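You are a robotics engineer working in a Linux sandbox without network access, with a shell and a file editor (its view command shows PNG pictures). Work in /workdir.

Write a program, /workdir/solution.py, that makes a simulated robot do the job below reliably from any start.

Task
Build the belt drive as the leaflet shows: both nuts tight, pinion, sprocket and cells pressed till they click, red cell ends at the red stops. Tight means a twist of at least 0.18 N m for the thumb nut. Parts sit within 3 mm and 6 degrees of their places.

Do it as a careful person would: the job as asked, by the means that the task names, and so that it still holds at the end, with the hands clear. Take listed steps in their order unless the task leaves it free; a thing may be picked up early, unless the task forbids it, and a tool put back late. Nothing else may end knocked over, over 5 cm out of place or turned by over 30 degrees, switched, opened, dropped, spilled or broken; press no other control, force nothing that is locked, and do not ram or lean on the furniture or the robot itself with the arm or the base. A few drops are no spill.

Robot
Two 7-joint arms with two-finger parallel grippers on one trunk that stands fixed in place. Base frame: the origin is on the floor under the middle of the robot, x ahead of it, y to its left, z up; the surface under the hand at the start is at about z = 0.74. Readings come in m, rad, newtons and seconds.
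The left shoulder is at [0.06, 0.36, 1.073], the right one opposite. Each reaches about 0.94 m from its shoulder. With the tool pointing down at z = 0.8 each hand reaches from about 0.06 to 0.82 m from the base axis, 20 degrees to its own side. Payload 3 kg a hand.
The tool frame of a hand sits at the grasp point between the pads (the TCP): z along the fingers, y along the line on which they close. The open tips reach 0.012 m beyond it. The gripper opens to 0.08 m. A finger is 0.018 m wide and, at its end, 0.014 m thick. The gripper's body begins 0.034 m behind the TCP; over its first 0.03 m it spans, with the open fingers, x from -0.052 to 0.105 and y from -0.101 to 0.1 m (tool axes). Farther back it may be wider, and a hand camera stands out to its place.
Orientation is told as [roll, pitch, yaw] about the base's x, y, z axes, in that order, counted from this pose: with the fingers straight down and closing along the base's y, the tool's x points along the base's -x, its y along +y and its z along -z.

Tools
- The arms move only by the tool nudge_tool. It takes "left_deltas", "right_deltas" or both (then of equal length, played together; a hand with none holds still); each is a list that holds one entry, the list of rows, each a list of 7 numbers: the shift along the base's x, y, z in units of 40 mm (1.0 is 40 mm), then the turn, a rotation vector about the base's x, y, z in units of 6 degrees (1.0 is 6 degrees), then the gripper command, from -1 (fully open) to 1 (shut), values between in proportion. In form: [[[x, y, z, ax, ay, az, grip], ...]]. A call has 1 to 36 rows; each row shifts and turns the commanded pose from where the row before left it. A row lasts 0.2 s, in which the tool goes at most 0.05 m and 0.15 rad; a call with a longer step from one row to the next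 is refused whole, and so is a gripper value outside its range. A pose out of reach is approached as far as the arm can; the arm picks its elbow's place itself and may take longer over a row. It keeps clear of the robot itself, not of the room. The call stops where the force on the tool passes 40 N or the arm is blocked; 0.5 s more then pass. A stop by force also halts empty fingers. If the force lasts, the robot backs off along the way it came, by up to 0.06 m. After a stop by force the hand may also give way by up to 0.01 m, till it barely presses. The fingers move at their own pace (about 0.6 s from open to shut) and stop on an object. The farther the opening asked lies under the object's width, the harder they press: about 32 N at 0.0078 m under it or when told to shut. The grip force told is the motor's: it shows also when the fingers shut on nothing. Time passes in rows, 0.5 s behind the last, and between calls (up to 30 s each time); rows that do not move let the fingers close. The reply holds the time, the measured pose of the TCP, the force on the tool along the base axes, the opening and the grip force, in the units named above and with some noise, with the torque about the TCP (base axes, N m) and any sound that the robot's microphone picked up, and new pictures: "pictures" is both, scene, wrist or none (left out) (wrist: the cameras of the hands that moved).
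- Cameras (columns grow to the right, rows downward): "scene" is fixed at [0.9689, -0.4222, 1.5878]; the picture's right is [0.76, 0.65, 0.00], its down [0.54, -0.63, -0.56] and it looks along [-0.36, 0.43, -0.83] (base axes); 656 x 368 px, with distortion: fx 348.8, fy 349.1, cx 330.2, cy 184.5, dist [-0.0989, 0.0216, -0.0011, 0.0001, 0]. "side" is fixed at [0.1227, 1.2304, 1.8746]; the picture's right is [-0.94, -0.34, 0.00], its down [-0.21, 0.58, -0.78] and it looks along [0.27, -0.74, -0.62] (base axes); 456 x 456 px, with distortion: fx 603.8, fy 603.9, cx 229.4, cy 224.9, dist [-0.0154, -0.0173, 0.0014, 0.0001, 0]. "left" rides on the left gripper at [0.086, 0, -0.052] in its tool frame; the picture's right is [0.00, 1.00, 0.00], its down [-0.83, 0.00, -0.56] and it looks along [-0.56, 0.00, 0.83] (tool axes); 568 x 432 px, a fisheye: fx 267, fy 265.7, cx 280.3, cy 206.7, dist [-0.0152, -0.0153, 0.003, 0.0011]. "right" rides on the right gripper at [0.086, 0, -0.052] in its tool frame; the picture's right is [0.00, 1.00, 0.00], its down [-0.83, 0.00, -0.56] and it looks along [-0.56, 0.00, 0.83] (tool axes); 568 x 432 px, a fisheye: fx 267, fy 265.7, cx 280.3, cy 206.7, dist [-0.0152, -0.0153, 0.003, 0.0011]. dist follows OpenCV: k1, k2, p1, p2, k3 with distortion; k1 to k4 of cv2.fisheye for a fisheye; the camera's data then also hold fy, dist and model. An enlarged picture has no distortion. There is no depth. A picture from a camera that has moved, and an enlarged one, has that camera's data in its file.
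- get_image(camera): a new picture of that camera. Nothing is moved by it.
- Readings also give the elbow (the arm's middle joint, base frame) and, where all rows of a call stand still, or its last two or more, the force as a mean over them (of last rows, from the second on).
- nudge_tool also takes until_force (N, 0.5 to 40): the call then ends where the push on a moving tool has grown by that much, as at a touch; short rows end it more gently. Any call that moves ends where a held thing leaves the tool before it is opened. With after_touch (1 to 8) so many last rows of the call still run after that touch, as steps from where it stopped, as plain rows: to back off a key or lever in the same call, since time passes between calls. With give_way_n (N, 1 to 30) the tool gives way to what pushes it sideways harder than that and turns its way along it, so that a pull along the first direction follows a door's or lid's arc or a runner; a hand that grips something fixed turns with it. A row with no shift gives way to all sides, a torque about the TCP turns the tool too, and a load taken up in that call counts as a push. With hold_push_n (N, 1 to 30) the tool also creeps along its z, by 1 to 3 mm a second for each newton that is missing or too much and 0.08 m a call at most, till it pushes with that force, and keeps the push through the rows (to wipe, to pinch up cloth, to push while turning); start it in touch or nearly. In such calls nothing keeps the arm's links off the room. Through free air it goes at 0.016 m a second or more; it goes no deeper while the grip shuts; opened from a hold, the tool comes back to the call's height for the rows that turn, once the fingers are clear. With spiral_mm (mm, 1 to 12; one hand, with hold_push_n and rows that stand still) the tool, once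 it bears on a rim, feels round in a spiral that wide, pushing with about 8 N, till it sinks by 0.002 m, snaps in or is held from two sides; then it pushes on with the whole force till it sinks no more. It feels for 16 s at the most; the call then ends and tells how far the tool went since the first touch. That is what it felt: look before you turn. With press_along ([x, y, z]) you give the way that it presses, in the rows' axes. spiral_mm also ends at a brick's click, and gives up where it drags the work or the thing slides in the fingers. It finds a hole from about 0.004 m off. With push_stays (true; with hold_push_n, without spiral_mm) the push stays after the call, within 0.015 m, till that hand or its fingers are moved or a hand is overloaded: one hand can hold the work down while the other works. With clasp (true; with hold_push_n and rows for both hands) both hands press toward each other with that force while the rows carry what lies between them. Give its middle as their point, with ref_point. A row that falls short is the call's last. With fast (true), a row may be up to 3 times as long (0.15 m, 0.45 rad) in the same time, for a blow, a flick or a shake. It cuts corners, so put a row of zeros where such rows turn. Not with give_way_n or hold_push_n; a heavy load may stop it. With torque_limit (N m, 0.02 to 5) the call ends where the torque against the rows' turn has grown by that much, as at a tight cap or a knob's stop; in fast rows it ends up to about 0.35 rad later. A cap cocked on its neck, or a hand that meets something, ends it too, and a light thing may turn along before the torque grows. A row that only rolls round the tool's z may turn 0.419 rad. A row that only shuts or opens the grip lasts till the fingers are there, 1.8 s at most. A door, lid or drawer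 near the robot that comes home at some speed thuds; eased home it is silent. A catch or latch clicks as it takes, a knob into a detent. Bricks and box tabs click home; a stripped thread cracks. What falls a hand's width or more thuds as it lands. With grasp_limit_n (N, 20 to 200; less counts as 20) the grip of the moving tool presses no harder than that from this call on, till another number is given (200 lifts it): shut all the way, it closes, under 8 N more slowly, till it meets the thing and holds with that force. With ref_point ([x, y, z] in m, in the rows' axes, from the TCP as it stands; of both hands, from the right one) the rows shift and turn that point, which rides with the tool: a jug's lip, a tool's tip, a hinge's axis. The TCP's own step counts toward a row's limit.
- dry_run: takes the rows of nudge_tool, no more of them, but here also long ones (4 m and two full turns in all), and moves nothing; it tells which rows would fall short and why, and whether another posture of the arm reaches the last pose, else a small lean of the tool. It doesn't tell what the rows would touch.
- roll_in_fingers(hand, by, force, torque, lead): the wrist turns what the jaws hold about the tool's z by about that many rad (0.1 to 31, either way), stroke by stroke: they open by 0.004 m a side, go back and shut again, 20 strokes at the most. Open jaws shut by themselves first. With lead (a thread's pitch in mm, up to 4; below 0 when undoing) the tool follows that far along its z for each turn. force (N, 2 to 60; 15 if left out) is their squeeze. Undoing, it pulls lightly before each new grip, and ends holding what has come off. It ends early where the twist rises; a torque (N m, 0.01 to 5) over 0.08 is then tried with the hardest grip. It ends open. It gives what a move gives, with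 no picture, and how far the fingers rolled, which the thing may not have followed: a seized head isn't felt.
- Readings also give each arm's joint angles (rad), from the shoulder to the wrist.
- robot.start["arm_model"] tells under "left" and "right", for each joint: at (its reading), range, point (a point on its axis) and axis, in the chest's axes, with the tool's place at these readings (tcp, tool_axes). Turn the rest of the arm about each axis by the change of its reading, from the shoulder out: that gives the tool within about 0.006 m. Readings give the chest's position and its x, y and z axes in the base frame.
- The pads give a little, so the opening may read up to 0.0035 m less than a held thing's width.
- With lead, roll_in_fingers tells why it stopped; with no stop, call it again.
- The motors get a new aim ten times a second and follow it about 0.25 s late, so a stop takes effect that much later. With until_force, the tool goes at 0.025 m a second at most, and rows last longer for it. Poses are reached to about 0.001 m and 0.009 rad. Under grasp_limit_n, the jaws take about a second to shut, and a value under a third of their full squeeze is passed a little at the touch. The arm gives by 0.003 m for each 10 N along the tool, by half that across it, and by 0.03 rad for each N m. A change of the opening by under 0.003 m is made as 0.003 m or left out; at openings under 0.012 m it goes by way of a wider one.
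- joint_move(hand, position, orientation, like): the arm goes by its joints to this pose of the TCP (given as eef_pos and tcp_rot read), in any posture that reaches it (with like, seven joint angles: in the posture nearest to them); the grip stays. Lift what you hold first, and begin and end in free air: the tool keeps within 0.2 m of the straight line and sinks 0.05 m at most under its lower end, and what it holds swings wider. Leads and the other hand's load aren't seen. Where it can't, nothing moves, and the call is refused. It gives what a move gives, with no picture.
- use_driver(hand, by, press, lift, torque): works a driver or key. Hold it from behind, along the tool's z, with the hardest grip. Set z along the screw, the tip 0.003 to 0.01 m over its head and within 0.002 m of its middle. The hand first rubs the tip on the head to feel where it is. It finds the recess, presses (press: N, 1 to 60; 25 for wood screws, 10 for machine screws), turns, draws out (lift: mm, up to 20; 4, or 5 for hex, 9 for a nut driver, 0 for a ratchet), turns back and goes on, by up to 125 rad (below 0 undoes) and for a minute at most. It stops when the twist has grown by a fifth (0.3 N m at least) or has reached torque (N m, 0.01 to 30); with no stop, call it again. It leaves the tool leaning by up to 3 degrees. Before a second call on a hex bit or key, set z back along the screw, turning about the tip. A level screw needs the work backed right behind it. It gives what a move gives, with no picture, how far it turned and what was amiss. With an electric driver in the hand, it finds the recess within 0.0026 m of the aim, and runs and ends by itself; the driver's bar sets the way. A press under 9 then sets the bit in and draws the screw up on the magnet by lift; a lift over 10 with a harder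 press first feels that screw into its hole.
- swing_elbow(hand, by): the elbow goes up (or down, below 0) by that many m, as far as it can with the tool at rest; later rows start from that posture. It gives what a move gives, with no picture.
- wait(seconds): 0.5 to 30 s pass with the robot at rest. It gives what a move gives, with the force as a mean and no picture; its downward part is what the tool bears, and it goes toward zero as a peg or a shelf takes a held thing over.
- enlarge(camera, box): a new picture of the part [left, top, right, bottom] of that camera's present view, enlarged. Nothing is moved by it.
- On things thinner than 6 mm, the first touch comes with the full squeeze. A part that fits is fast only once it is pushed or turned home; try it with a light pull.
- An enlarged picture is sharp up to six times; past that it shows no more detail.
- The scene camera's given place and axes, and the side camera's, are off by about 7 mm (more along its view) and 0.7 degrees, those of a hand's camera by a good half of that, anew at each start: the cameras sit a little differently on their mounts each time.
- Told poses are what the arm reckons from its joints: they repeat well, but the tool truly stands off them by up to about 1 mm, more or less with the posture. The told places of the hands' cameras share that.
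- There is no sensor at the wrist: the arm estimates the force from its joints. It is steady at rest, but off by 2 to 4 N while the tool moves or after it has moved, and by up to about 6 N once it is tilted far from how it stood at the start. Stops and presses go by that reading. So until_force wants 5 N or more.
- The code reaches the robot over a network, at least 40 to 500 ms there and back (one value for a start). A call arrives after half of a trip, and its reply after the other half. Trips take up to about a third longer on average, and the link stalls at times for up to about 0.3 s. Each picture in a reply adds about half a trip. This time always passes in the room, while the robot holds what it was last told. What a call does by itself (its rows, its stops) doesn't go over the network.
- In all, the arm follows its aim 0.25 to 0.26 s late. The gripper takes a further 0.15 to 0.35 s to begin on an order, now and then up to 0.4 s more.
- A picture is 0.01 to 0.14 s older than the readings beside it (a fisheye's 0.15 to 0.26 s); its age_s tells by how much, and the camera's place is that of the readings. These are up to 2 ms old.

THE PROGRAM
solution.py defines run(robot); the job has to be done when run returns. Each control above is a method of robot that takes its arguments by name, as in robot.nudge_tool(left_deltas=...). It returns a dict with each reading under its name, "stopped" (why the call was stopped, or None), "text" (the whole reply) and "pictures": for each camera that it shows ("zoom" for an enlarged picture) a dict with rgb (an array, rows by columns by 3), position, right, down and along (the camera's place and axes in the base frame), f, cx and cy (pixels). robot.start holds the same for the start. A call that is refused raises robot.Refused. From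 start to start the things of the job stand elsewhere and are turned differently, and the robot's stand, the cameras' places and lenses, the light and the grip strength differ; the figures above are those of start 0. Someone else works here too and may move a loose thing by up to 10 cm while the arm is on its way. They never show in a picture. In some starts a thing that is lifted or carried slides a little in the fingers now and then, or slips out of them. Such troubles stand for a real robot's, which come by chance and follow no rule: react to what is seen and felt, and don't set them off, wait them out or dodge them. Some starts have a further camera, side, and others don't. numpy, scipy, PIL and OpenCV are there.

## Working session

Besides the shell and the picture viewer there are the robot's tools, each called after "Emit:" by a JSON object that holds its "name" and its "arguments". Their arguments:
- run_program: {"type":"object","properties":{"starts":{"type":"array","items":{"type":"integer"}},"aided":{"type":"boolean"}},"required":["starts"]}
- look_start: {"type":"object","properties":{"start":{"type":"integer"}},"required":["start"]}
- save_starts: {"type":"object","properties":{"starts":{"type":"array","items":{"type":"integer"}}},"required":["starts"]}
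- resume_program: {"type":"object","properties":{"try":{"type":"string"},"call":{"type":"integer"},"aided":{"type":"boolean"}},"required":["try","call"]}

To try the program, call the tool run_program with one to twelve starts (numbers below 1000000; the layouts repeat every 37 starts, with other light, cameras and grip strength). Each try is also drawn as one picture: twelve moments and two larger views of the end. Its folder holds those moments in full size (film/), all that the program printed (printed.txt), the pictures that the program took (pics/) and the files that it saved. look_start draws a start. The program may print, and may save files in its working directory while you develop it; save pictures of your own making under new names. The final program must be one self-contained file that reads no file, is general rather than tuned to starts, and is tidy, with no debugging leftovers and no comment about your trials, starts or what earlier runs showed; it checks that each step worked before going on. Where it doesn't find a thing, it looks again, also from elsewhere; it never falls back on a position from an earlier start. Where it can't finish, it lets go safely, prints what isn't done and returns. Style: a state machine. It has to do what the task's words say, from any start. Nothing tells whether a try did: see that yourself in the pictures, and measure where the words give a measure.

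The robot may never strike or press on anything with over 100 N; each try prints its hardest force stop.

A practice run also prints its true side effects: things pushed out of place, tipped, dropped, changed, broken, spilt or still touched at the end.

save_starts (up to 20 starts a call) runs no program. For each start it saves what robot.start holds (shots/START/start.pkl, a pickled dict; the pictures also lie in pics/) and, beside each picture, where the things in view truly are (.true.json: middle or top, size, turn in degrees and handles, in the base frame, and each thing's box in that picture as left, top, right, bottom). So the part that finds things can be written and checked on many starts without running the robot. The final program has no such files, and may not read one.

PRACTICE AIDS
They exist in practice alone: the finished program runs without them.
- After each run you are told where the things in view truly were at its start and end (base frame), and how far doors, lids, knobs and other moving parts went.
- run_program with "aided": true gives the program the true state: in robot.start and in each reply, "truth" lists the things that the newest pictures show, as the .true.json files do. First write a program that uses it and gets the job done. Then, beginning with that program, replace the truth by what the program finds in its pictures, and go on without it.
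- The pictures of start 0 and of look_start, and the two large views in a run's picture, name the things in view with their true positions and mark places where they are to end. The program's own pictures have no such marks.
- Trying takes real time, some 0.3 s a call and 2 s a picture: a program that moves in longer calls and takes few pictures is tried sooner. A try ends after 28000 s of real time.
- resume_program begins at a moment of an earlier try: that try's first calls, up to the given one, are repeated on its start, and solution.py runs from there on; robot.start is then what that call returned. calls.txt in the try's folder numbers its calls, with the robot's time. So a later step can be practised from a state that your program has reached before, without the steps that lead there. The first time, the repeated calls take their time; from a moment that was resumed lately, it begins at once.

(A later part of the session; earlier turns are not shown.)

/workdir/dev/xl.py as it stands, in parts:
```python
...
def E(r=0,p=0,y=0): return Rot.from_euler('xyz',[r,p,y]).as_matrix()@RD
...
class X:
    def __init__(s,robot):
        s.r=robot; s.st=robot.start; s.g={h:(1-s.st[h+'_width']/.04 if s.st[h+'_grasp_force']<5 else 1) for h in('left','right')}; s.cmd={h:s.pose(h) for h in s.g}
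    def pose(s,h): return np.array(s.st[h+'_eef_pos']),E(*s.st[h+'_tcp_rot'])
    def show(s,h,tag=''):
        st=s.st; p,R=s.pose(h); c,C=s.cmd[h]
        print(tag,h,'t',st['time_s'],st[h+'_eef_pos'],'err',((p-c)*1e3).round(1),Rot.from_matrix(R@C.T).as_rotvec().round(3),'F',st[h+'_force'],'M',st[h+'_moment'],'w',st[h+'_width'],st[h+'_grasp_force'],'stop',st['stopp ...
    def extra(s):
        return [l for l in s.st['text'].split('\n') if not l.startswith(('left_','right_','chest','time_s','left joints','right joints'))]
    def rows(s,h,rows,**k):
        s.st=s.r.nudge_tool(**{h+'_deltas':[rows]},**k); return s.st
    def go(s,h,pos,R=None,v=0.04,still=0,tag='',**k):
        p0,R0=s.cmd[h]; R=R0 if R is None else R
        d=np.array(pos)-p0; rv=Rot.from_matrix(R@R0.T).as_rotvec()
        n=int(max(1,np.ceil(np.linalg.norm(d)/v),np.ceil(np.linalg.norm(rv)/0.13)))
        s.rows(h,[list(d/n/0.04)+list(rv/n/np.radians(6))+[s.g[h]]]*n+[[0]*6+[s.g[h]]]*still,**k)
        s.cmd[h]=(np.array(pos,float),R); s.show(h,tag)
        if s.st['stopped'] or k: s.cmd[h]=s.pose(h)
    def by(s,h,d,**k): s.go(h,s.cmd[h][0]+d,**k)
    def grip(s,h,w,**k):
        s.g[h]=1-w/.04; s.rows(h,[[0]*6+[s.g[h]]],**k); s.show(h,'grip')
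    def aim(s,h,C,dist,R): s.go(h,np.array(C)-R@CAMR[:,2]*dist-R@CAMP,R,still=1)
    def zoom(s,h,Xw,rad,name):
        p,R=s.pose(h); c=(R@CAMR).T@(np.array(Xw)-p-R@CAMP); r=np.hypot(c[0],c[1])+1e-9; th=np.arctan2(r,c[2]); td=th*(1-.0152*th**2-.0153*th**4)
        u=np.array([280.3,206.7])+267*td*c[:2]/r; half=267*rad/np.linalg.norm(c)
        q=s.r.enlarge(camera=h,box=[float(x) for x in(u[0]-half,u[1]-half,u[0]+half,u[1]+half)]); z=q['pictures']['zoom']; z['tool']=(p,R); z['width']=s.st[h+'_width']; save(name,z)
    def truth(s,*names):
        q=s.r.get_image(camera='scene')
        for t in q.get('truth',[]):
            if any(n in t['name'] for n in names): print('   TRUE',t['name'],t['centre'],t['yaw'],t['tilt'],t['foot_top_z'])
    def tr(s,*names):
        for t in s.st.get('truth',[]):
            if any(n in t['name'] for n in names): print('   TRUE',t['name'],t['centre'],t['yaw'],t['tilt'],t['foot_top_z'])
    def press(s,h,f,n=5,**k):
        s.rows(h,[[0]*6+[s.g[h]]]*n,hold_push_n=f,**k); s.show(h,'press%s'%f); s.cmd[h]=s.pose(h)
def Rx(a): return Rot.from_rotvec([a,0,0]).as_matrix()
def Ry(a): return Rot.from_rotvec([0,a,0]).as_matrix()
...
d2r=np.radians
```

View /tmp/m1.png

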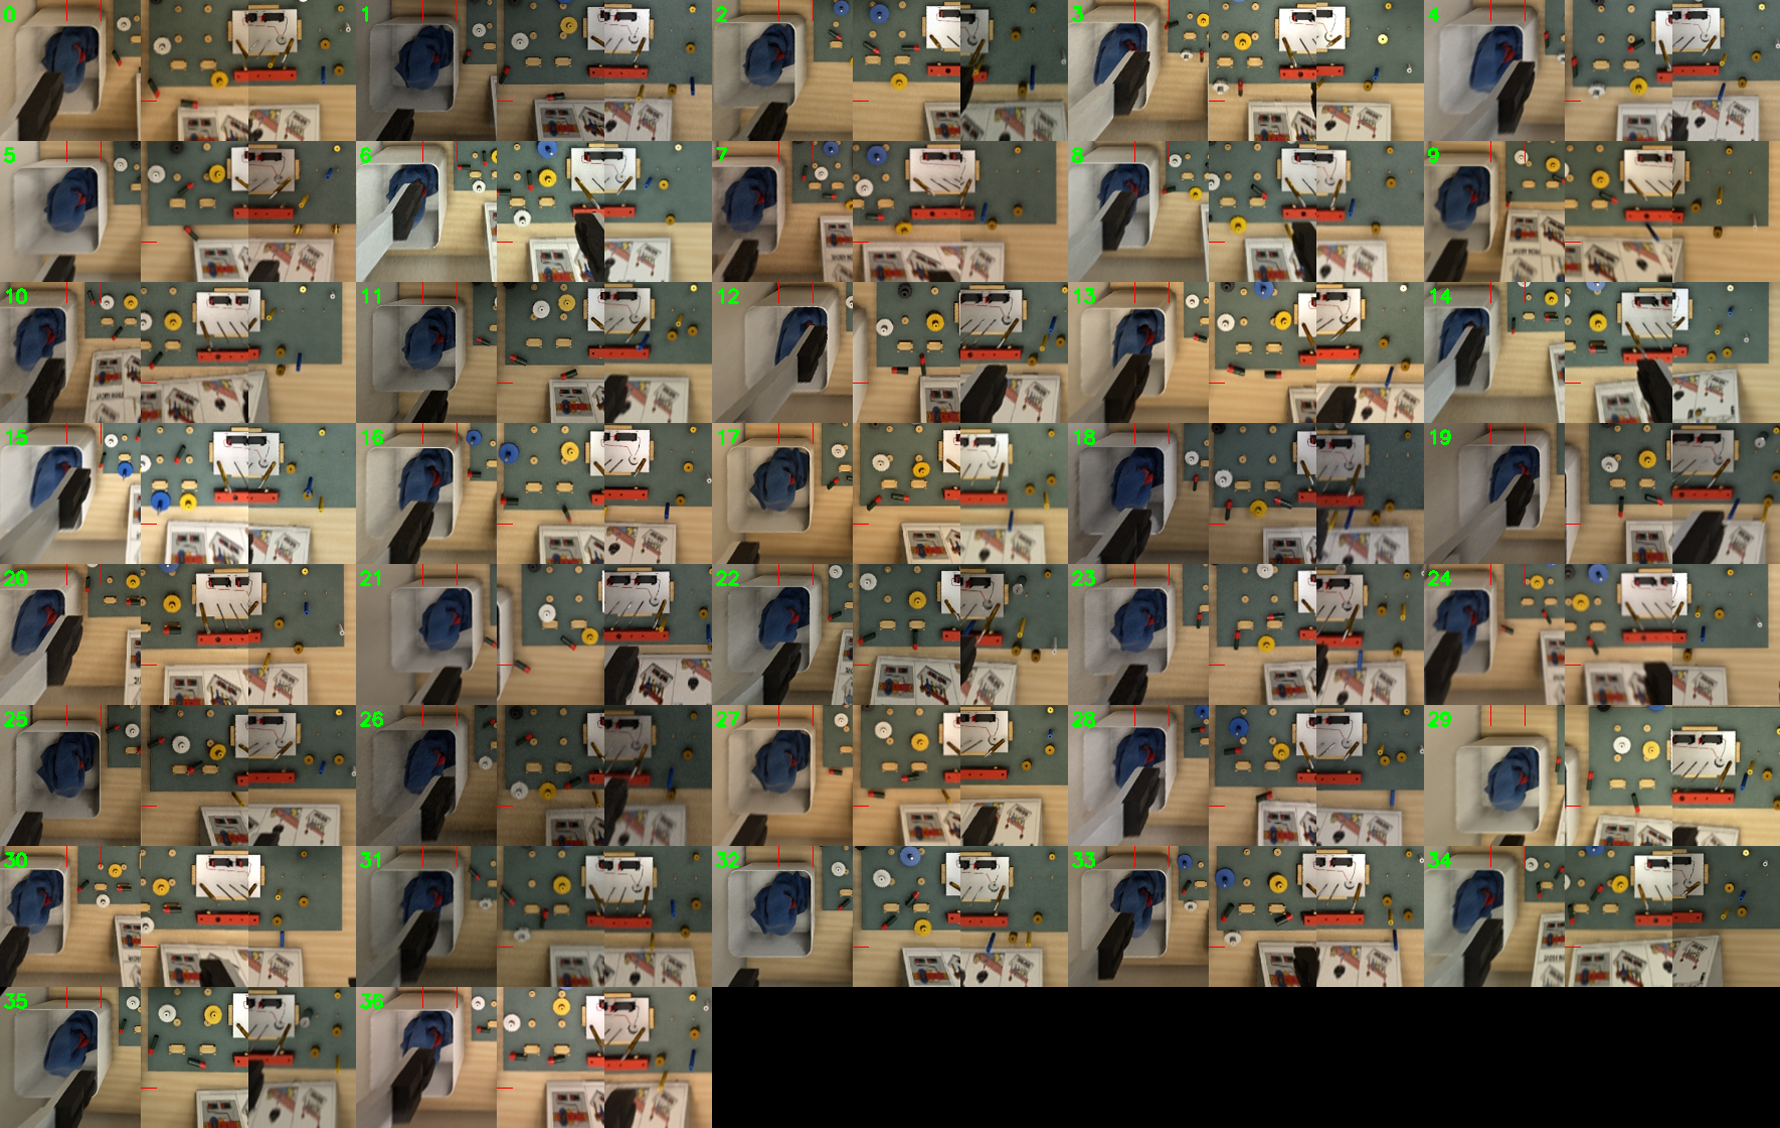

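```bash
cd /workdir && python3 - <<'E'
s=open('dev/xl.py').read()
s=s.replace("q=s.r.enlarge(camera=h,box=[float(x) for x in(u[0]-half,u[1]-half,u[0]+half,u[1]+half)])","q=s.r.enlarge(camera=h,box=[float(x) for x in np.clip([u[0]-half,u[1]-half,u[0]+half,u[1]+half],0,[568,432,568,432])])")
s=s.replace("""print(tag,h,'t',st['time_s'],st[h+'_eef_pos'],'err',((p-c)*1e3).round(1),Rot.from_matrix(R@C.T).as_rotvec().round(3),'F',st[h+'_force'],'M',st[h+'_moment'],'w',st[h+'_width'],st[h+'_grasp_force'],'stop',st['stopped'],s.extra())""",
"""
        if st['stopped'] or s.extra() or tag or abs(p-c).max()>.0015: print(tag,st['time_s'],st[h+'_eef_pos'],'e',((p-c)*1e3).round(1),'F',st[h+'_force'],'w',st[h+'_width'],st[h+'_grasp_force'],[l.replace('the commanded pose now lies on the row\\'s line, as far along as the tool got','') for l in s.extra()])""")
s=s.replace("print('   TRUE',t['name'],t['centre'],t['yaw'],t['tilt'],t['foot_top_z'])\n    def press","print('   TRUE',t['name'],t['centre'],t['yaw'],t['tilt'])\n    def press")
open('dev/xl.py','w').write(s)
E
cat > solution.py <<'E'
import sys; sys.path.insert(0,'/workdir/dev')
from xl import *
def cells(x):
    h='right'
    x.go('left',[0.5,0.35,1.0],E())
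    x.grip(h,0.024)
    x.go(h,[0.793,-0.157,0.88],E(0,0,d2r(73+180-130)))
    x.go(h,[0.793,-0.157,0.88],E(0,0,d2r(73)))
    x.go(h,[0.793,-0.157,0.79])
    x.go(h,[0.793,-0.157,0.7635],v=0.01,until_force=8)
    x.grip(h,0.0)
    x.by(h,[0,0,0.06]); x.tr('cell')
    x.zoom(h,x.pose(h)[0]-[0,0,.007],.04,'cellheld')
    R=Ry(d2r(-18))@E(0,0,d2r(90)); C=np.array([0.6186,0.0057,0.771]); off=R@[0,0,.0075]
    x.go(h,[0.6,-0.1,0.88],R); x.go(h,C-off+[0,0,.07]); x.go(h,C-off+[0,0,.025]); x.tr('cell')
    x.zoom(h,C,.06,'cellhover')
    x.go(h,C-off+[0,0,-.002],v=0.003,until_force=6); x.tr('cell')
    x.zoom(h,C,.04,'celldown')
    x.grip(h,0.02); x.tr('cell')
    x.by(h,[0,0,0.09]); x.tr('cell')
    x.go(h,[0.6,0.0057,0.88],E()); x.grip(h,0.004); x.go(h,C+[0,0,.035])
    x.go(h,C+[0,0,.012],v=0.003,until_force=6); x.tr('cell')
    for f in(8,14,20,28): x.press(h,f)
    x.by(h,[0,0,0.09]); x.tr('cell'); x.grip(h,0.08); x.zoom(h,C,.06,'cellin')
def put(x,h,name,P,hg,wopen,seat,depth,lead,press=(),rel=0):
    P=np.array(P); x.grip(h,wopen); x.go(h,[*P[:2],0.9]); x.go(h,P+[0,0,hg+.025]); x.go(h,P+[0,0,hg],v=.006,until_force=8); x.grip(h,0); x.by(h,[0,0,.13]); x.tr(name)
    W=np.array(seat)+[0,0,hg]; x.go(h,[*W[:2],0.9]); x.go(h,W+[0,0,lead+.01],still=1); x.zoom(h,x.pose(h)[0]-[0,0,.015],.04,name); x.tr(name)
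    x.go(h,W+[0,0,depth],v=.003,until_force=6,tag='in'); x.tr(name)
    for f in press: x.press(h,f)
    x.grip(h,x.st[h+'_width']+.008); x.by(h,[0,0,.08]); x.tr(name)
def run(robot):
    x=X(robot)
    if abs(robot.start['left_eef_pos'][0]-.5594)>.001: return cells(x)
    x.go('right',[0.45,-0.4,1.0],E())
    h='left'; x.go(h,[0.558,0.1675,0.9],E(0,0,d2r(-90)))
    put(x,h,'can motor',[0.558,0.1675,0.748],.033,.045,[0.684,0.1015,0.751],-.004,.01)
    put(x,h,'motor pinion',[0.595,0.2685,0.756],.013,.03,[0.684,0.1015,0.785],-.004,.011,(8,14,20,28))
    put(x,h,'white bush',[0.649,0.2862,0.748],.026,.03,[0.684,0.0695,0.760],.004,.066)
    put(x,h,'blue bush',[0.773,0.2182,0.748],.038,.03,[0.684,0.0015,0.760],-.003,.066)
    x.go(h,[0.736,0.0803,0.9],E(0,0,0))
    put(x,h,'yellow bush',[0.736,0.0803,0.748],.038,.024,[0.684,0.0375,0.760],.008,.066)
    x.go(h,[0.5,0.35,1.0])
    h='right'; x.go(h,[0.7,-0.2,0.92],E(0,0,d2r(90)))
    put(x,h,'white gear',[0.7017,-0.2573,0.749],.0195,.034,[0.6846,0.0697,0.787],-.003,.04)
E
```

```text
(no output)
```

Emit:
{"name": "run_program", "arguments": {"starts": [35,0], "aided": true}}

```text
start 35: the program ran to its end; ended at 42 s after 28 calls; force stops 0; side effects: none; picture: runs/010_start35/film.png
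truly, at the start (base frame, m): can motor middle [0.658, 0.181, 0.771], turned -55.0 degrees; white bush middle [0.537, 0.322, 0.762], turned -70.0 degrees; white gear middle [0.656, -0.24, 0.757], turned 93.0 degrees; yellow bush middle [0.786, 0.269, 0.766], turned 120.0 degrees; yellow gear middle [0.656, -0.112, 0.761], turned 43.0 degrees; blue bush middle [0.822, 0.014, 0.77], turned 117.0 degrees; blue gear middle [0.555, -0.127, 0.766], turned 105.0 degrees; gear bridge middle [0.78, 0.043, 0.761], turned -90.0 degrees; motor pinion middle [0.595, 0.268, 0.762], turned -90.0 degrees; thumb nut middle [0.76, 0.204, 0.756], turned 3.0 degrees; thumb nut middle [0.7, 0.266, 0.756], turned -23.0 degrees; chain sprocket middle [0.557, -0.305, 0.754], turned 144.0 degrees; cell middle [0.793, -0.157, 0.756], turned 73.0 degrees; cell middle [0.743, -0.278, 0.756], turned -20.0 degrees; drive plate middle [0.658, 0.043, 0.792], turned -90.0 degrees; belt drive work board middle [0.68, 0.043, 0.751], turned -90.0 degrees
truly, at the end (base frame, m): can motor middle [0.658, 0.181, 0.771], turned -55.0 degrees; white bush middle [0.537, 0.322, 0.762], turned -70.0 degrees; white gear middle [0.656, -0.24, 0.757], turned 93.0 degrees; yellow bush middle [0.786, 0.269, 0.766], turned 120.0 degrees; yellow gear middle [0.656, -0.112, 0.761], turned 43.0 degrees; blue bush middle [0.822, 0.014, 0.77], turned 117.0 degrees; blue gear middle [0.555, -0.127, 0.766], turned 105.0 degrees; gear bridge middle [0.78, 0.043, 0.761], turned -90.0 degrees; motor pinion middle [0.595, 0.268, 0.762], turned -90.0 degrees; thumb nut middle [0.76, 0.204, 0.756], turned 3.0 degrees; thumb nut middle [0.7, 0.266, 0.756], turned -23.0 degrees; chain sprocket middle [0.557, -0.305,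 0.754], turned 144.0 degrees; cell middle [0.618, 0.005, 0.771], turned 89.0 degrees; cell middle [0.743, -0.278, 0.756], turned -20.0 degrees; drive plate middle [0.658, 0.043, 0.792], turned -90.0 degrees; belt drive work board middle [0.68, 0.043, 0.751], turned -90.0 degrees
grip 2.8 [0.6185, -0.1722, 0.997] e [0.  0.  0.1] F [-1.3, 0.1, 0.9] w 0.0241 0.0 []
grip 12.9 [0.7938, -0.1576, 0.7635] e [ 0.  -0.1  0.2] F [-1.1, 0.9, 1.2] w 0.0129 38.2 []
   TRUE cell [0.794, -0.157, 0.816] 73.0 0
   TRUE cell [0.743, -0.278, 0.756] -20.0 0
   TRUE cell [0.619, 0.006, 0.797] 89.0 18
   TRUE cell [0.743, -0.278, 0.756] -20.0 0
 22.6 [0.6156, 0.0047, 0.7827] e [-0.7 -1.   6.6] F [-1.7, -0.5, -0.7] w 0.0129 38.3 ['stopped in row 10 (right hand): the force on the tool changed by as much as was asked; ']
   TRUE cell [0.618, 0.005, 0.775] 89.0 18
   TRUE cell [0.743, -0.278, 0.756] -20.0 0
grip 24.0 [0.6163, 0.0058, 0.7833] e [0.7 1.1 0.6] F [-0.4, 0.2, 0.4] w 0.0197 0.2 []
   TRUE cell [0.618, 0.005, 0.775] 89.0 18
   TRUE cell [0.743, -0.278, 0.756] -20.0 0
   TRUE cell [0.618, 0.005, 0.775] 89.0 18
   TRUE cell [0.743, -0.278, 0.756] -20.0 0
grip 29.6 [0.6006, 0.0068, 0.8804] e [0.6 1.1 0.4] F [-0.3, 0.0, 0.5] w 0.0037 0.1 []
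 32.6 [0.6195, 0.0066, 0.794] e [ 0.9  0.9 11. ] F [-1.5, 1.1, 0.5] w 0.0037 0.0 ['stopped in row 7 (right hand): the force on the tool changed by as much as was asked; ']
   TRUE cell [0.618, 0.005, 0.775] 89.0 10
   TRUE cell [0.743, -0.278, 0.756] -20.0 0
press8 34.2 [0.6203, 0.0067, 0.7918] e [ 0.8  0.1 -2.2] F [-0.7, -0.5, 6.0] w 0.0037 0.1 []
press14 35.8 [0.6207, 0.0066, 0.79] e [ 0.4 -0.1 -1.8] F [-3.3, -2.4, 14.7] w 0.0037 0.1 []
press20 37.4 [0.6207, 0.0066, 0.79] e [0. 0. 0.] F [-3.3, -3.0, 19.8] w 0.0037 0.1 []
press28 39.0 [0.6209, 0.0067, 0.7899] e [ 0.2  0.1 -0.1] F [-6.3, -5.2, 27.3] w 0.0037 0.0 []
 40.2 [0.6192, 0.0063, 0.8656] e [ -1.7  -0.4 -14.3] F [-0.7, 0.1, -1.1] w 0.0037 0.0 []
   TRUE cell [0.618, 0.005, 0.771] 89.0 1
   TRUE cell [0.743, -0.278, 0.756] -20.0 0
grip 41.9 [0.6193, 0.0065, 0.8659] e [ -1.6  -0.2 -14. ] F [-0.4, 0.1, -0.4] w 0.0796 0.0 []

start 0: the program ran to its end; ended at 142 s after 81 calls; force stops 0; side effects: none; picture: runs/010_start0/film.png
truly, at the start (base frame, m): can motor middle [0.558, 0.167, 0.771], turned 162.0 degrees; white bush middle [0.649, 0.286, 0.762], turned 85.0 degrees; white gear middle [0.701, -0.258, 0.757], turned -87.0 degrees; yellow bush middle [0.736, 0.08, 0.766], turned -179.0 degrees; yellow gear middle [0.799, -0.095, 0.757], turned -116.0 degrees; blue bush middle [0.773, 0.218, 0.77], turned -54.0 degrees; blue gear middle [0.518, -0.183, 0.763], turned -2.0 degrees; gear bridge middle [0.78, 0.043, 0.761], turned -90.0 degrees; motor pinion middle [0.595, 0.268, 0.762], turned -90.0 degrees; thumb nut middle [0.696, 0.224, 0.756], turned -13.0 degrees; thumb nut middle [0.769, 0.262, 0.756], turned 117.0 degrees; chain sprocket middle [0.564, -0.275, 0.756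], turned -89.0 degrees; cell middle [0.877, -0.18, 0.747], turned 83.0 degrees; cell middle [0.82, -0.283, 0.756], turned 29.0 degrees; drive plate middle [0.658, 0.043, 0.792], turned -90.0 degrees; belt drive work board middle [0.68, 0.043, 0.751], turned -90.0 degrees
truly, at the end (base frame, m): can motor middle [0.685, 0.102, 0.774], turned 161.0 degrees; white bush middle [0.684, 0.07, 0.774], turned 89.0 degrees; white gear middle [0.685, 0.069, 0.795], turned -87.0 degrees; yellow bush middle [0.684, 0.038, 0.778], turned -179.0 degrees; yellow gear middle [0.799, -0.095, 0.757], turned -116.0 degrees; blue bush middle [0.685, 0.002, 0.782], turned -54.0 degrees; blue gear middle [0.518, -0.183, 0.763], turned -2.0 degrees; gear bridge middle [0.78, 0.043, 0.761], turned -90.0 degrees; motor pinion middle [0.685, 0.102, 0.791], turned -90.0 degrees; thumb nut middle [0.696, 0.224, 0.756], turned -14.0 degrees; thumb nut middle [0.769, 0.262, 0.756], turned 117.0 degrees; chain sprocket middle [0.564, -0.275, 0.756], turned -89.0 degrees; cell middle [0.877, -0.18, 0.747], turned 83.0 degrees; cell middle [0.82, -0.283, 0.756], turned 29.0 degrees; drive plate middle [0.658, 0.044, 0.792], turned -90.0 degrees; belt drive work board middle [0.68, 0.043, 0.751], turned -90.0 degrees
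.89] 88.0 0
 60.6 [0.6841, 0.0696, 0.8985] e [ 0.1  0.1 -1.5] F [-2.9, 1.1, 0.4] w 0.0112 31.1 []
   TRUE white bush [0.684, 0.069, 0.862] 88.0 0
in 67.8 [0.6842, 0.0688, 0.7908] e [ 0.2 -0.7  0.8] F [-1.3, -1.8, 3.5] w 0.0112 32.0 []
   TRUE white bush [0.684, 0.068, 0.792] 88.0 0
grip 69.2 [0.6842, 0.0688, 0.7908] e [0. 0. 0.] F [-0.9, -1.7, 3.5] w 0.0192 0.0 []
 70.5 [0.6837, 0.0696, 0.8686] e [-0.5  0.8 -2.2] F [-0.3, 0.2, 1.1] w 0.0192 0.0 []
   TRUE white bush [0.684, 0.068, 0.774] 88.0 0
grip 71.7 [0.6837, 0.0694, 0.8688] e [-0.5  0.6 -2. ] F [0.1, -0.4, 0.5] w 0.0301 0.0 []
 73.5 [0.7732, 0.2192, 0.8978] e [ 0.2  1.  -2.2] F [-1.5, -1.3, 0.5] w 0.0301 0.0 []
 74.9 [0.7732, 0.2186, 0.8087] e [ 0.2  0.4 -2.3] F [-2.2, -0.6, 1.5] w 0.0301 0.1 []
 76.6 [0.7726, 0.2187, 0.7836] e [-0.4  0.5 -2.4] F [-0.6, -0.9, 2.0] w 0.0301 0.1 []
grip 78.1 [0.7726, 0.2188, 0.7836] e [0.  0.1 0. ] F [-0.6, -0.9, 2.0] w 0.0112 32.5 []
   TRUE blue bush [0.773, 0.218, 0.9] -54.0 0
   TRUE blue bush [0.684, 0.001, 0.86] -54.0 0
in 89.8 [0.684, 0.0018, 0.7957] e [0.  0.3 0.7] F [-1.5, -1.8, 2.1] w 0.0112 31.6 []
   TRUE blue bush [0.684, 0.001, 0.782] -54.0 0
grip 91.2 [0.684, 0.0018, 0.7957] e [0. 0. 0.] F [-1.5, -1.9, 2.1] w 0.0192 0.0 []
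   TRUE blue bush [0.684, 0.001, 0.782] -54.0 0
grip 97.2 [0.7356, 0.0799, 0.8999] e [-0.4 -0.4 -0.1] F [-2.0, -2.4, 0.4] w 0.0243 0.1 []
grip 102.8 [0.7359, 0.0796, 0.7857] e [-0.1  0.   0. ] F [-1.6, -1.2, 1.7] w 0.0109 31.6 []
   TRUE yellow bush [0.736, 0.08, 0.895] -179.0 1
   TRUE yellow bush [0.684, 0.038, 0.854] -179.0 1
in 112.7 [0.6839, 0.037, 0.8052] e [-0.1 -0.5 -0.8] F [-0.3, -2.2, 1.1] w 0.0109 32.9 []
   TRUE yellow bush [0.684, 0.037, 0.785] -179.0 0
grip 114.1 [0.6835, 0.0356, 0.8056] e [-0.4 -1.4  0.4] F [0.1, -3.4, 0.4] w 0.0182 0.1 []
   TRUE yellow bush [0.684, 0.038, 0.778] -179.0 0
grip 122.9 [0.699, -0.1994, 0.9191] e [-1.   0.6 -0.9] F [-0.8, 2.5, 1.1] w 0.0346 0.0 []
grip 128.8 [0.7009, -0.2572, 0.7678] e [ 0.  -0.1 -0.2] F [-1.4, 1.9, 0.1] w 0.0141 31.7 []
   TRUE white gear [0.701, -0.258, 0.888] -88.0 0
   TRUE white gear [0.685, 0.069, 0.846] -87.0 0
in 139.7 [0.6846, 0.0707, 0.8058] e [0.  1.  2.3] F [-2.2, 2.1, 0.5] w 0.0141 31.8 ['stopped in row 18 (right hand): the force on the tool changed by as much as was asked; ']
   TRUE white gear [0.685, 0.07, 0.795] -87.0 0
grip 141.1 [0.6851, 0.0697, 0.8057] e [ 0.5 -1.  -0.1] F [-0.1, 2.4, -0.2] w 0.0221 0.1 []
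   TRUE white gear [0.685, 0.069, 0.795] -87.0 0
```

```bash
cd /workdir/runs/; cut -c1-300 010*/printed.txt | grep -v 'cell \[0.743'; cut -c1-300 011*/printed.txt; ls -l --time-style=full-iso 01[01]*/solution.py 01[01]*/film.png
```

```text
grip 6.6 [0.5581, 0.167, 0.9001] e [ 0.1 -0.5  0.1] F [-1.4, 0.0, 3.4] w 0.0451 0.0 []
grip 12.7 [0.5578, 0.167, 0.7814] e [-0.1  0.1  0.1] F [0.0, -2.1, 1.9] w 0.0269 31.7 []
   TRUE can motor [0.558, 0.167, 0.901] 162.0 0
   TRUE can motor [0.684, 0.102, 0.794] 162.0 0
in 20.1 [0.6846, 0.1013, 0.7919] e [ 0.6 -0.2 11.9] F [-2.1, -0.8, 0.7] w 0.0269 31.8 ['stopped in row 7 (left hand): the force on the tool changed by as much as was asked; ']
   TRUE can motor [0.685, 0.101, 0.782] 162.0 0
grip 21.8 [0.6841, 0.1016, 0.7918] e [-0.5  0.3 -0.1] F [-1.0, -0.5, 1.9] w 0.0349 0.2 []
   TRUE can motor [0.684, 0.101, 0.774] 162.0 0
grip 24.2 [0.6842, 0.1011, 0.8722] e [-0.4 -0.2  0.3] F [-2.2, -0.9, 0.1] w 0.0298 0.1 []
grip 30.6 [0.595, 0.2688, 0.7694] e [-0.1  0.   0. ] F [-1.1, -1.0, 1.7] w 0.0141 32.1 []
   TRUE motor pinion [0.595, 0.269, 0.893] -90.0 0
   TRUE motor pinion [0.683, 0.101, 0.812] -90.0 0
in 38.6 [0.6836, 0.1012, 0.7993] e [-0.4 -0.3  5.3] F [-1.9, -2.4, 0.3] w 0.0141 31.8 ['stopped in row 9 (left hand): the force on the tool changed by as much as was asked; ']
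   TRUE motor pinion [0.684, 0.1, 0.792] -90.0 0
press8 40.5 [0.6846, 0.1009, 0.7991] e [ 1.  -0.3 -0.2] F [-3.5, -2.4, 7.3] w 0.0141 32.4 []
press14 42.2 [0.685, 0.1007, 0.7989] e [ 0.4 -0.2 -0.2] F [-3.5, -0.5, 12.7] w 0.0141 31.9 []
press20 44.0 [0.685, 0.1011, 0.7977] e [ 0.   0.4 -1.2] F [-7.3, 2.3, 19.7] w 0.0141 32.0 ['heard: snap']
press28 45.8 [0.6849, 0.1006, 0.7962] e [-0.1 -0.5 -1.5] F [-11.6, 3.8, 29.0] w 0.0141 32.0 []
grip 48.0 [0.6849, 0.1007, 0.7963] e [0.  0.1 0.1] F [-0.8, -1.5, 1.7] w 0.0221 0.1 []
 49.2 [0.6839, 0.1016, 0.8612] e [ -1.   1. -15.] F [-1.5, -1.9, -0.3] w 0.0221 0.0 []
   TRUE motor pinion [0.685, 0.101, 0.791] -90.0 0
grip 50.6 [0.684, 0.1013, 0.8614] e [ -0.9   0.7 -14.8] F [-1.3, -2.0, 0.0] w 0.0301 0.0 []
 52.5 [0.6473, 0.2864, 0.8858] e [ -1.7   0.2 -14.2] F [-1.0, -2.5, 0.7] w 0.0301 0.0 []
 53.8 [0.6479, 0.287, 0.785] e [ -1.1   0.8 -14. ] F [-2.2, -1.0, 1.1] w 0.0301 0.0 []
 55.6 [0.6478, 0.2866, 0.7611] e [ -1.2   0.4 -12.9] F [-4.9, -0.3, 6.9] w 0.0304 0.5 []
grip 57.0 [0.6487, 0.2866, 0.7613] e [0.9 0.  0.2] F [-0.5, -1.3, 7.2] w 0.0112 31.7 []
 58.6 [0.6471, 0.2869, 0.8886] e [-0.7  0.3 -2.5] F [-1.6, -1.6, 1.2] w 0.0112 32.0 []
   TRUE white bush [0.647, 0.286, 0.89] 88.0 0
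 60.6 [0.6841, 0.0696, 0.8985] e [ 0.1  0.1 -1.5] F [-2.9, 1.1, 0.4] w 0.0112 31.1 []
   TRUE white bush [0.684, 0.069, 0.862] 88.0 0
in 67.8 [0.6842, 0.0688, 0.7908] e [ 0.2 -0.7  0.8] F [-1.3, -1.8, 3.5] w 0.0112 32.0 []
   TRUE white bush [0.684, 0.068, 0.792] 88.0 0
grip 69.2 [0.6842, 0.0688, 0.7908] e [0. 0. 0.] F [-0.9, -1.7, 3.5] w 0.0192 0.0 []
 70.5 [0.6837, 0.0696, 0.8686] e [-0.5  0.8 -2.2] F [-0.3, 0.2, 1.1] w 0.0192 0.0 []
   TRUE white bush [0.684, 0.068, 0.774] 88.0 0
grip 71.7 [0.6837, 0.0694, 0.8688] e [-0.5  0.6 -2. ] F [0.1, -0.4, 0.5] w 0.0301 0.0 []
 73.5 [0.7732, 0.2192, 0.8978] e [ 0.2  1.  -2.2] F [-1.5, -1.3, 0.5] w 0.0301 0.0 []
 74.9 [0.7732, 0.2186, 0.8087] e [ 0.2  0.4 -2.3] F [-2.2, -0.6, 1.5] w 0.0301 0.1 []
 76.6 [0.7726, 0.2187, 0.7836] e [-0.4  0.5 -2.4] F [-0.6, -0.9, 2.0] w 0.0301 0.1 []
grip 78.1 [0.7726, 0.2188, 0.7836] e [0.  0.1 0. ] F [-0.6, -0.9, 2.0] w 0.0112 32.5 []
   TRUE blue bush [0.773, 0.218, 0.9] -54.0 0
   TRUE blue bush [0.684, 0.001, 0.86] -54.0 0
in 89.8 [0.684, 0.0018, 0.7957] e [0.  0.3 0.7] F [-1.5, -1.8, 2.1] w 0.0112 31.6 []
   TRUE blue bush [0.684, 0.001, 0.782] -54.0 0
grip 91.2 [0.684, 0.0018, 0.7957] e [0. 0. 0.] F [-1.5, -1.9, 2.1] w 0.0192 0.0 []
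   TRUE blue bush [0.684, 0.001, 0.782] -54.0 0
grip 97.2 [0.7356, 0.0799, 0.8999] e [-0.4 -0.4 -0.1] F [-2.0, -2.4, 0.4] w 0.0243 0.1 []
grip 102.8 [0.7359, 0.0796, 0.7857] e [-0.1  0.   0. ] F [-1.6, -1.2, 1.7] w 0.0109 31.6 []
   TRUE yellow bush [0.736, 0.08, 0.895] -179.0 1
   TRUE yellow bush [0.684, 0.038, 0.854] -179.0 1
in 112.7 [0.6839, 0.037, 0.8052] e [-0.1 -0.5 -0.8] F [-0.3, -2.2, 1.1] w 0.0109 32.9 []
   TRUE yellow bush [0.684, 0.037, 0.785] -179.0 0
grip 114.1 [0.6835, 0.0356, 0.8056] e [-0.4 -1.4  0.4] F [0.1, -3.4, 0.4] w 0.0182 0.1 []
   TRUE yellow bush [0.684, 0.038, 0.778] -179.0 0
grip 122.9 [0.699, -0.1994, 0.9191] e [-1.   0.6 -0.9] F [-0.8, 2.5, 1.1] w 0.0346 0.0 []
grip 128.8 [0.7009, -0.2572, 0.7678] e [ 0.  -0.1 -0.2] F [-1.4, 1.9, 0.1] w 0.0141 31.7 []
   TRUE white gear [0.701, -0.258, 0.888] -88.0 0
   TRUE white gear [0.685, 0.069, 0.846] -87.0 0
in 139.7 [0.6846, 0.0707, 0.8058] e [0.  1.  2.3] F [-2.2, 2.1, 0.5] w 0.0141 31.8 ['stopped in row 18 (right hand): the force on the tool changed by as much as was asked; ']
   TRUE white gear [0.685, 0.07, 0.795] -87.0 0
grip 141.1 [0.6851, 0.0697, 0.8057] e [ 0.5 -1.  -0.1] F [-0.1, 2.4, -0.2] w 0.0221 0.1 []
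   TRUE white gear [0.685, 0.069, 0.795] -87.0 0
grip 2.8 [0.6185, -0.1722, 0.997] e [0.  0.  0.1] F [-1.3, 0.1, 0.9] w 0.0241 0.0 []
grip 12.9 [0.7938, -0.1576, 0.7635] e [ 0.  -0.1  0.2] F [-1.1, 0.9, 1.2] w 0.0129 38.2 []
   TRUE cell [0.794, -0.157, 0.816] 73.0 0
   TRUE cell [0.619, 0.006, 0.797] 89.0 18
 22.6 [0.6156, 0.0047, 0.7827] e [-0.7 -1.   6.6] F [-1.7, -0.5, -0.7] w 0.0129 38.3 ['stopped in row 10 (right hand): the force on the tool changed by as much as was asked; ']
   TRUE cell [0.618, 0.005, 0.775] 89.0 18
grip 24.0 [0.6163, 0.0058, 0.7833] e [0.7 1.1 0.6] F [-0.4, 0.2, 0.4] w 0.0197 0.2 []
   TRUE cell [0.618, 0.005, 0.775] 89.0 18
   TRUE cell [0.618, 0.005, 0.775] 89.0 18
grip 29.6 [0.6006, 0.0068, 0.8804] e [0.6 1.1 0.4] F [-0.3, 0.0, 0.5] w 0.0037 0.1 []
 32.6 [0.6195, 0.0066, 0.794] e [ 0.9  0.9 11. ] F [-1.5, 1.1, 0.5] w 0.0037 0.0 ['stopped in row 7 (right hand): the force on the tool changed by as much as was asked; ']
   TRUE cell [0.618, 0.005, 0.775] 89.0 10
press8 34.2 [0.6203, 0.0067, 0.7918] e [ 0.8  0.1 -2.2] F [-0.7, -0.5, 6.0] w 0.0037 0.1 []
press14 35.8 [0.6207, 0.0066, 0.79] e [ 0.4 -0.1 -1.8] F [-3.3, -2.4, 14.7] w 0.0037 0.1 []
press20 37.4 [0.6207, 0.0066, 0.79] e [0. 0. 0.] F [-3.3, -3.0, 19.8] w 0.0037 0.1 []
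press28 39.0 [0.6209, 0.0067, 0.7899] e [ 0.2  0.1 -0.1] F [-6.3, -5.2, 27.3] w 0.0037 0.0 []
 40.2 [0.6192, 0.0063, 0.8656] e [ -1.7  -0.4 -14.3] F [-0.7, 0.1, -1.1] w 0.0037 0.0 []
   TRUE cell [0.618, 0.005, 0.771] 89.0 1
grip 41.9 [0.6193, 0.0065, 0.8659] e [ -1.6  -0.2 -14. ] F [-0.4, 0.1, -0.4] w 0.0796 0.0 []
-rw-r--r-- 1 agent agent 1666685 1970-01-01 00:00:00.000000000 +0000 010_start0/film.png
-rw-r--r-- 1 agent agent    2479 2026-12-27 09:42:11.209565295 +0000 010_start0/solution.py
-rw-r--r-- 1 agent agent 1239049 1970-01-01 00:00:00.000000000 +0000 010_start35/film.png
-rw-r--r-- 1 agent agent    2479 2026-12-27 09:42:10.871184158 +0000 010_start35/solution.pycut: '011*/printed.txt': No such file or directory
```

```bash
cd /workdir && python3 - <<'E'
s=open('dev/xl.py').read()
s=s.replace("if s.st['stopped'] or k: s.cmd[h]=s.pose(h)","if s.st['stopped'] or k or abs(s.pose(h)[0]-pos).max()>.0018: s.cmd[h]=s.pose(h)")
s=s.replace("print(tag,st['time_s'],","print(tag,st['time_s'],int(time.time()-s.t0),")
s=s.replace("s.r=robot; s.st","s.t0=time.time(); s.r=robot; s.st")
s=s.replace("s.rows(h,[[0]*6+[s.g[h]]],**k); s.show(h,'grip')","s.rows(h,[[0]*6+[s.g[h]]],**k); s.show(h,'grip' if w==0 else '')")
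open('dev/xl.py','w').write(s)
E
cat > solution.py <<'E'
import sys; sys.path.insert(0,'/workdir/dev')
from xl import *
def put(x,h,name,P,hg,wopen,seat,depth,lead,press=(),R0=None,R1=None,ax=np.array([0,0,1.]),rel=True):
    P=np.array(P); x.grip(h,wopen); x.go(h,[*P[:2],0.92],R0); x.go(h,P+ax*(hg+.025)); x.go(h,P+ax*hg,v=.006,until_force=8); x.grip(h,0); x.by(h,[0,0,.13]); x.tr(name)
    W=np.array(seat)+[0,0,hg]; x.go(h,[*W[:2],0.92],R1); x.go(h,W+[0,0,lead+.01],still=1); x.zoom(h,x.pose(h)[0]-[0,0,.012],.045,name); x.tr(name)
    x.go(h,W+[0,0,depth],v=.003,until_force=6,tag='in'); x.tr(name)
    for f in press: x.press(h,f)
    if rel: x.grip(h,x.st[h+'_width']+.008); x.by(h,[0,0,.08]); x.tr(name)
def nut(x,robot,h):
    x.press(h,6,spiral_mm=3); x.tr('nut')
    for i in range(5):
        x.st=robot.roll_in_fingers(hand=h,by=31,lead=1.0,torque=0.25); x.show(h,'roll'); x.tr('nut')
        if 'twist' in x.st['text'] or 'torque' in x.st['text']: break
    x.cmd[h]=x.pose(h); x.g[h]=1-x.st[h+'_width']/.04; x.by(h,[0,0,.08]); x.tr('nut')
def run(robot):
    x=X(robot); h='right'; x.st=robot.get_image(camera='scene'); x.st=robot.wait(seconds=.5)
    put(x,h,'yellow gear',[0.7997,-0.0945,0.749],.0195,.034,[0.6846,0.0377,0.795],-.003,.03,R0=E(),R1=E(0,0,d2r(90)))
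    put(x,h,'blue gear',[0.5229,-0.1823,0.7466],.024,.034,[0.6846,0.0017,0.803],-.003,.022,R0=Ry(-.243)@E(),R1=E(0,0,d2r(90)),ax=Ry(-.243)@[0,0,1])
    x.go(h,[0.45,-0.35,1.0],E())
    h='left'; R=Rx(-d2r(10))@E(0,0,d2r(-90)); x.go(h,[0.7,0.15,0.95],R); 
    put(x,h,'gear bridge',[0.78,0.0435+.045,0.758],.0075,.04,[0.684,0.0435+.045,0.816],-.003,.02)
    put(x,h,'thumb nut',[0.696,0.2243,0.748],.018,.04,[0.684,0.1315,0.821],.008,.014,R0=E(),rel=False)
    nut(x,robot,h)
    x.go(h,[0.5,0.35,1.0],E())
    put(x,'right','sprocket',[0.565,-0.2745,0.749],.0185,.04,[0.6846,0.0017,0.827],-.003,.012,(8,14,20,28),R0=E(),R1=E(0,0,d2r(90)))
E
```

```text
(no output)
```

Emit:
{"name": "resume_program", "arguments": {"try": "runs/010_start0", "call": 81, "aided": true}}

```text
start 0: the program ran to its end; ended at 280 s after 74 calls; force stops 2, the hardest at 40 N; side effects: none; picture: runs/011_start0/film.png
truly, at the start (base frame, m): can motor middle [0.558, 0.167, 0.771], turned 162.0 degrees; white bush middle [0.649, 0.286, 0.762], turned 85.0 degrees; white gear middle [0.701, -0.258, 0.757], turned -87.0 degrees; yellow bush middle [0.736, 0.08, 0.766], turned -179.0 degrees; yellow gear middle [0.799, -0.095, 0.757], turned -116.0 degrees; blue bush middle [0.773, 0.218, 0.77], turned -54.0 degrees; blue gear middle [0.518, -0.183, 0.763], turned -2.0 degrees; gear bridge middle [0.78, 0.043, 0.761], turned -90.0 degrees; motor pinion middle [0.595, 0.268, 0.762], turned -90.0 degrees; thumb nut middle [0.696, 0.224, 0.756], turned -13.0 degrees; thumb nut middle [0.769, 0.262, 0.756], turned 117.0 degrees; chain sprocket middle [0.564, -0.275, 0.756], turned -89.0 degrees; cell middle [0.877, -0.18, 0.747], turned 83.0 degrees; cell middle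 [0.82, -0.283, 0.756], turned 29.0 degrees; drive plate middle [0.658, 0.043, 0.792], turned -90.0 degrees; belt drive work board middle [0.68, 0.043, 0.751], turned -90.0 degrees
truly, at the end (base frame, m): can motor middle [0.685, 0.102, 0.774], turned 161.0 degrees; white bush middle [0.685, 0.069, 0.774], turned 89.0 degrees; white gear middle [0.685, 0.069, 0.795], turned -87.0 degrees; yellow bush middle [0.685, 0.038, 0.778], turned -179.0 degrees; yellow gear middle [0.685, 0.037, 0.803], turned -26.0 degrees; blue bush middle [0.685, 0.002, 0.782], turned -54.0 degrees; blue gear middle [0.685, 0.001, 0.82], turned 89.0 degrees; gear bridge middle [0.685, 0.043, 0.819], turned -90.0 degrees; motor pinion middle [0.685, 0.102, 0.791], turned -90.0 degrees; thumb nut middle [0.696, 0.224, 0.756], turned -14.0 degrees; thumb nut middle [0.769, 0.262, 0.756], turned 117.0 degrees; chain sprocket middle [0.685, 0.001, 0.835], turned 18.0 degrees; cell middle [0.877, -0.18, 0.747], turned 83.0 degrees; cell middle [0.82, -0.283, 0.756], turned 29.0 degrees; drive plate middle [0.659, 0.044, 0.792], turned -90.0 degrees; belt drive work board middle [0.68, 0.043, 0.751], turned -90.0 degrees

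   TRUE thumb nut [0.696, 0.224, 0.756] -14.0 0
   TRUE thumb nut [0.769, 0.262, 0.756] 117.0 0
 252.2 195 [0.5001, 0.3498, 0.9999] e [ 0.1 -0.2 -0.1] F [0.4, -1.5, 0.0] w 0.0 0.1 ['stops so far: 2, the hardest at 40 N']
 253.5 196 [0.4505, -0.3512, 0.9996] e [ 0.5 -1.2 -0.4] F [-0.5, 1.8, 1.8] w 0.0406 0.1 ['stops so far: 2, the hardest at 40 N']
 255.2 198 [0.5653, -0.2752, 0.92] e [ 0.3 -0.7  0. ] F [0.8, 1.3, 1.6] w 0.0406 0.2 ['stops so far: 2, the hardest at 40 N']
 256.8 199 [0.5656, -0.276, 0.792] e [ 0.6 -1.5 -0.5] F [0.3, 1.1, 0.8] w 0.0406 0.1 ['stops so far: 2, the hardest at 40 N']
 258.6 201 [0.5652, -0.2755, 0.7671] e [ 0.2 -1.  -0.4] F [0.4, 2.2, 1.4] w 0.0406 0.0 ['stops so far: 2, the hardest at 40 N']
grip 260.0 203 [0.5649, -0.2757, 0.7672] e [-0.3 -0.2  0.1] F [-0.7, 2.0, 2.0] w 0.0192 31.6 ['stops so far: 2, the hardest at 40 N']
 261.6 206 [0.565, -0.276, 0.8965] e [-0.2 -0.5 -0.6] F [-2.5, 2.1, -0.1] w 0.0186 32.1 ['stops so far: 2, the hardest at 40 N']
   TRUE chain sprocket [0.564, -0.276, 0.883] -71.0 1
 265.0 211 [0.6853, 0.0011, 0.9203] e [ 0.7 -0.6  0.3] F [-0.2, 1.1, -0.6] w 0.0182 31.6 ['stops so far: 2, the hardest at 40 N']
 266.4 213 [0.6852, 0.0014, 0.8679] e [ 0.6 -0.3  0.4] F [-0.8, 2.1, 0.9] w 0.0182 32.0 ['stops so far: 2, the hardest at 40 N']
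   TRUE chain sprocket [0.685, 0.001, 0.855] 18.0 1
in 269.6 221 [0.6848, 0.0019, 0.8489] e [0.2 0.2 6.4] F [-1.9, 1.6, 1.6] w 0.0182 31.6 ['stops so far: 2, the hardest at 40 N', 'stopped in row 9 (right hand): the force on the tool changed by as much as was asked; ']
   TRUE chain sprocket [0.685, 0.001, 0.836] 18.0 0
press8 271.4 226 [0.6847, 0.0018, 0.8487] e [-0.1 -0.1 -0.2] F [-0.2, 1.8, 7.9] w 0.0182 32.1 ['stops so far: 2, the hardest at 40 N']
press14 273.2 231 [0.6852, 0.0024, 0.8485] e [ 0.5  0.6 -0.2] F [-4.3, 1.1, 15.0] w 0.0186 32.0 ['stops so far: 2, the hardest at 40 N']
press20 275.0 237 [0.6855, 0.0028, 0.8475] e [ 0.3  0.4 -1. ] F [-6.6, -0.5, 19.0] w 0.0186 31.9 ['heard: snap', 'stops so far: 2, the hardest at 40 N']
press28 276.8 242 [0.6855, 0.003, 0.8432] e [ 0.   0.2 -4.3] F [-6.1, -0.6, 26.0] w 0.0186 32.7 ['stops so far: 2, the hardest at 40 N']
 279.1 247 [0.6854, 0.0029, 0.8435] e [-0.1 -0.1  0.3] F [0.3, 1.4, 0.1] w 0.0266 0.0 ['stops so far: 2, the hardest at 40 N']
 280.2 249 [0.6847, 0.0014, 0.9083] e [ -0.8  -1.6 -14.9] F [0.3, 1.2, 0.1] w 0.0266 0.1 ['stops so far: 2, the hardest at 40 N']
   TRUE chain sprocket [0.685, 0.001, 0.835] 18.0 0
```

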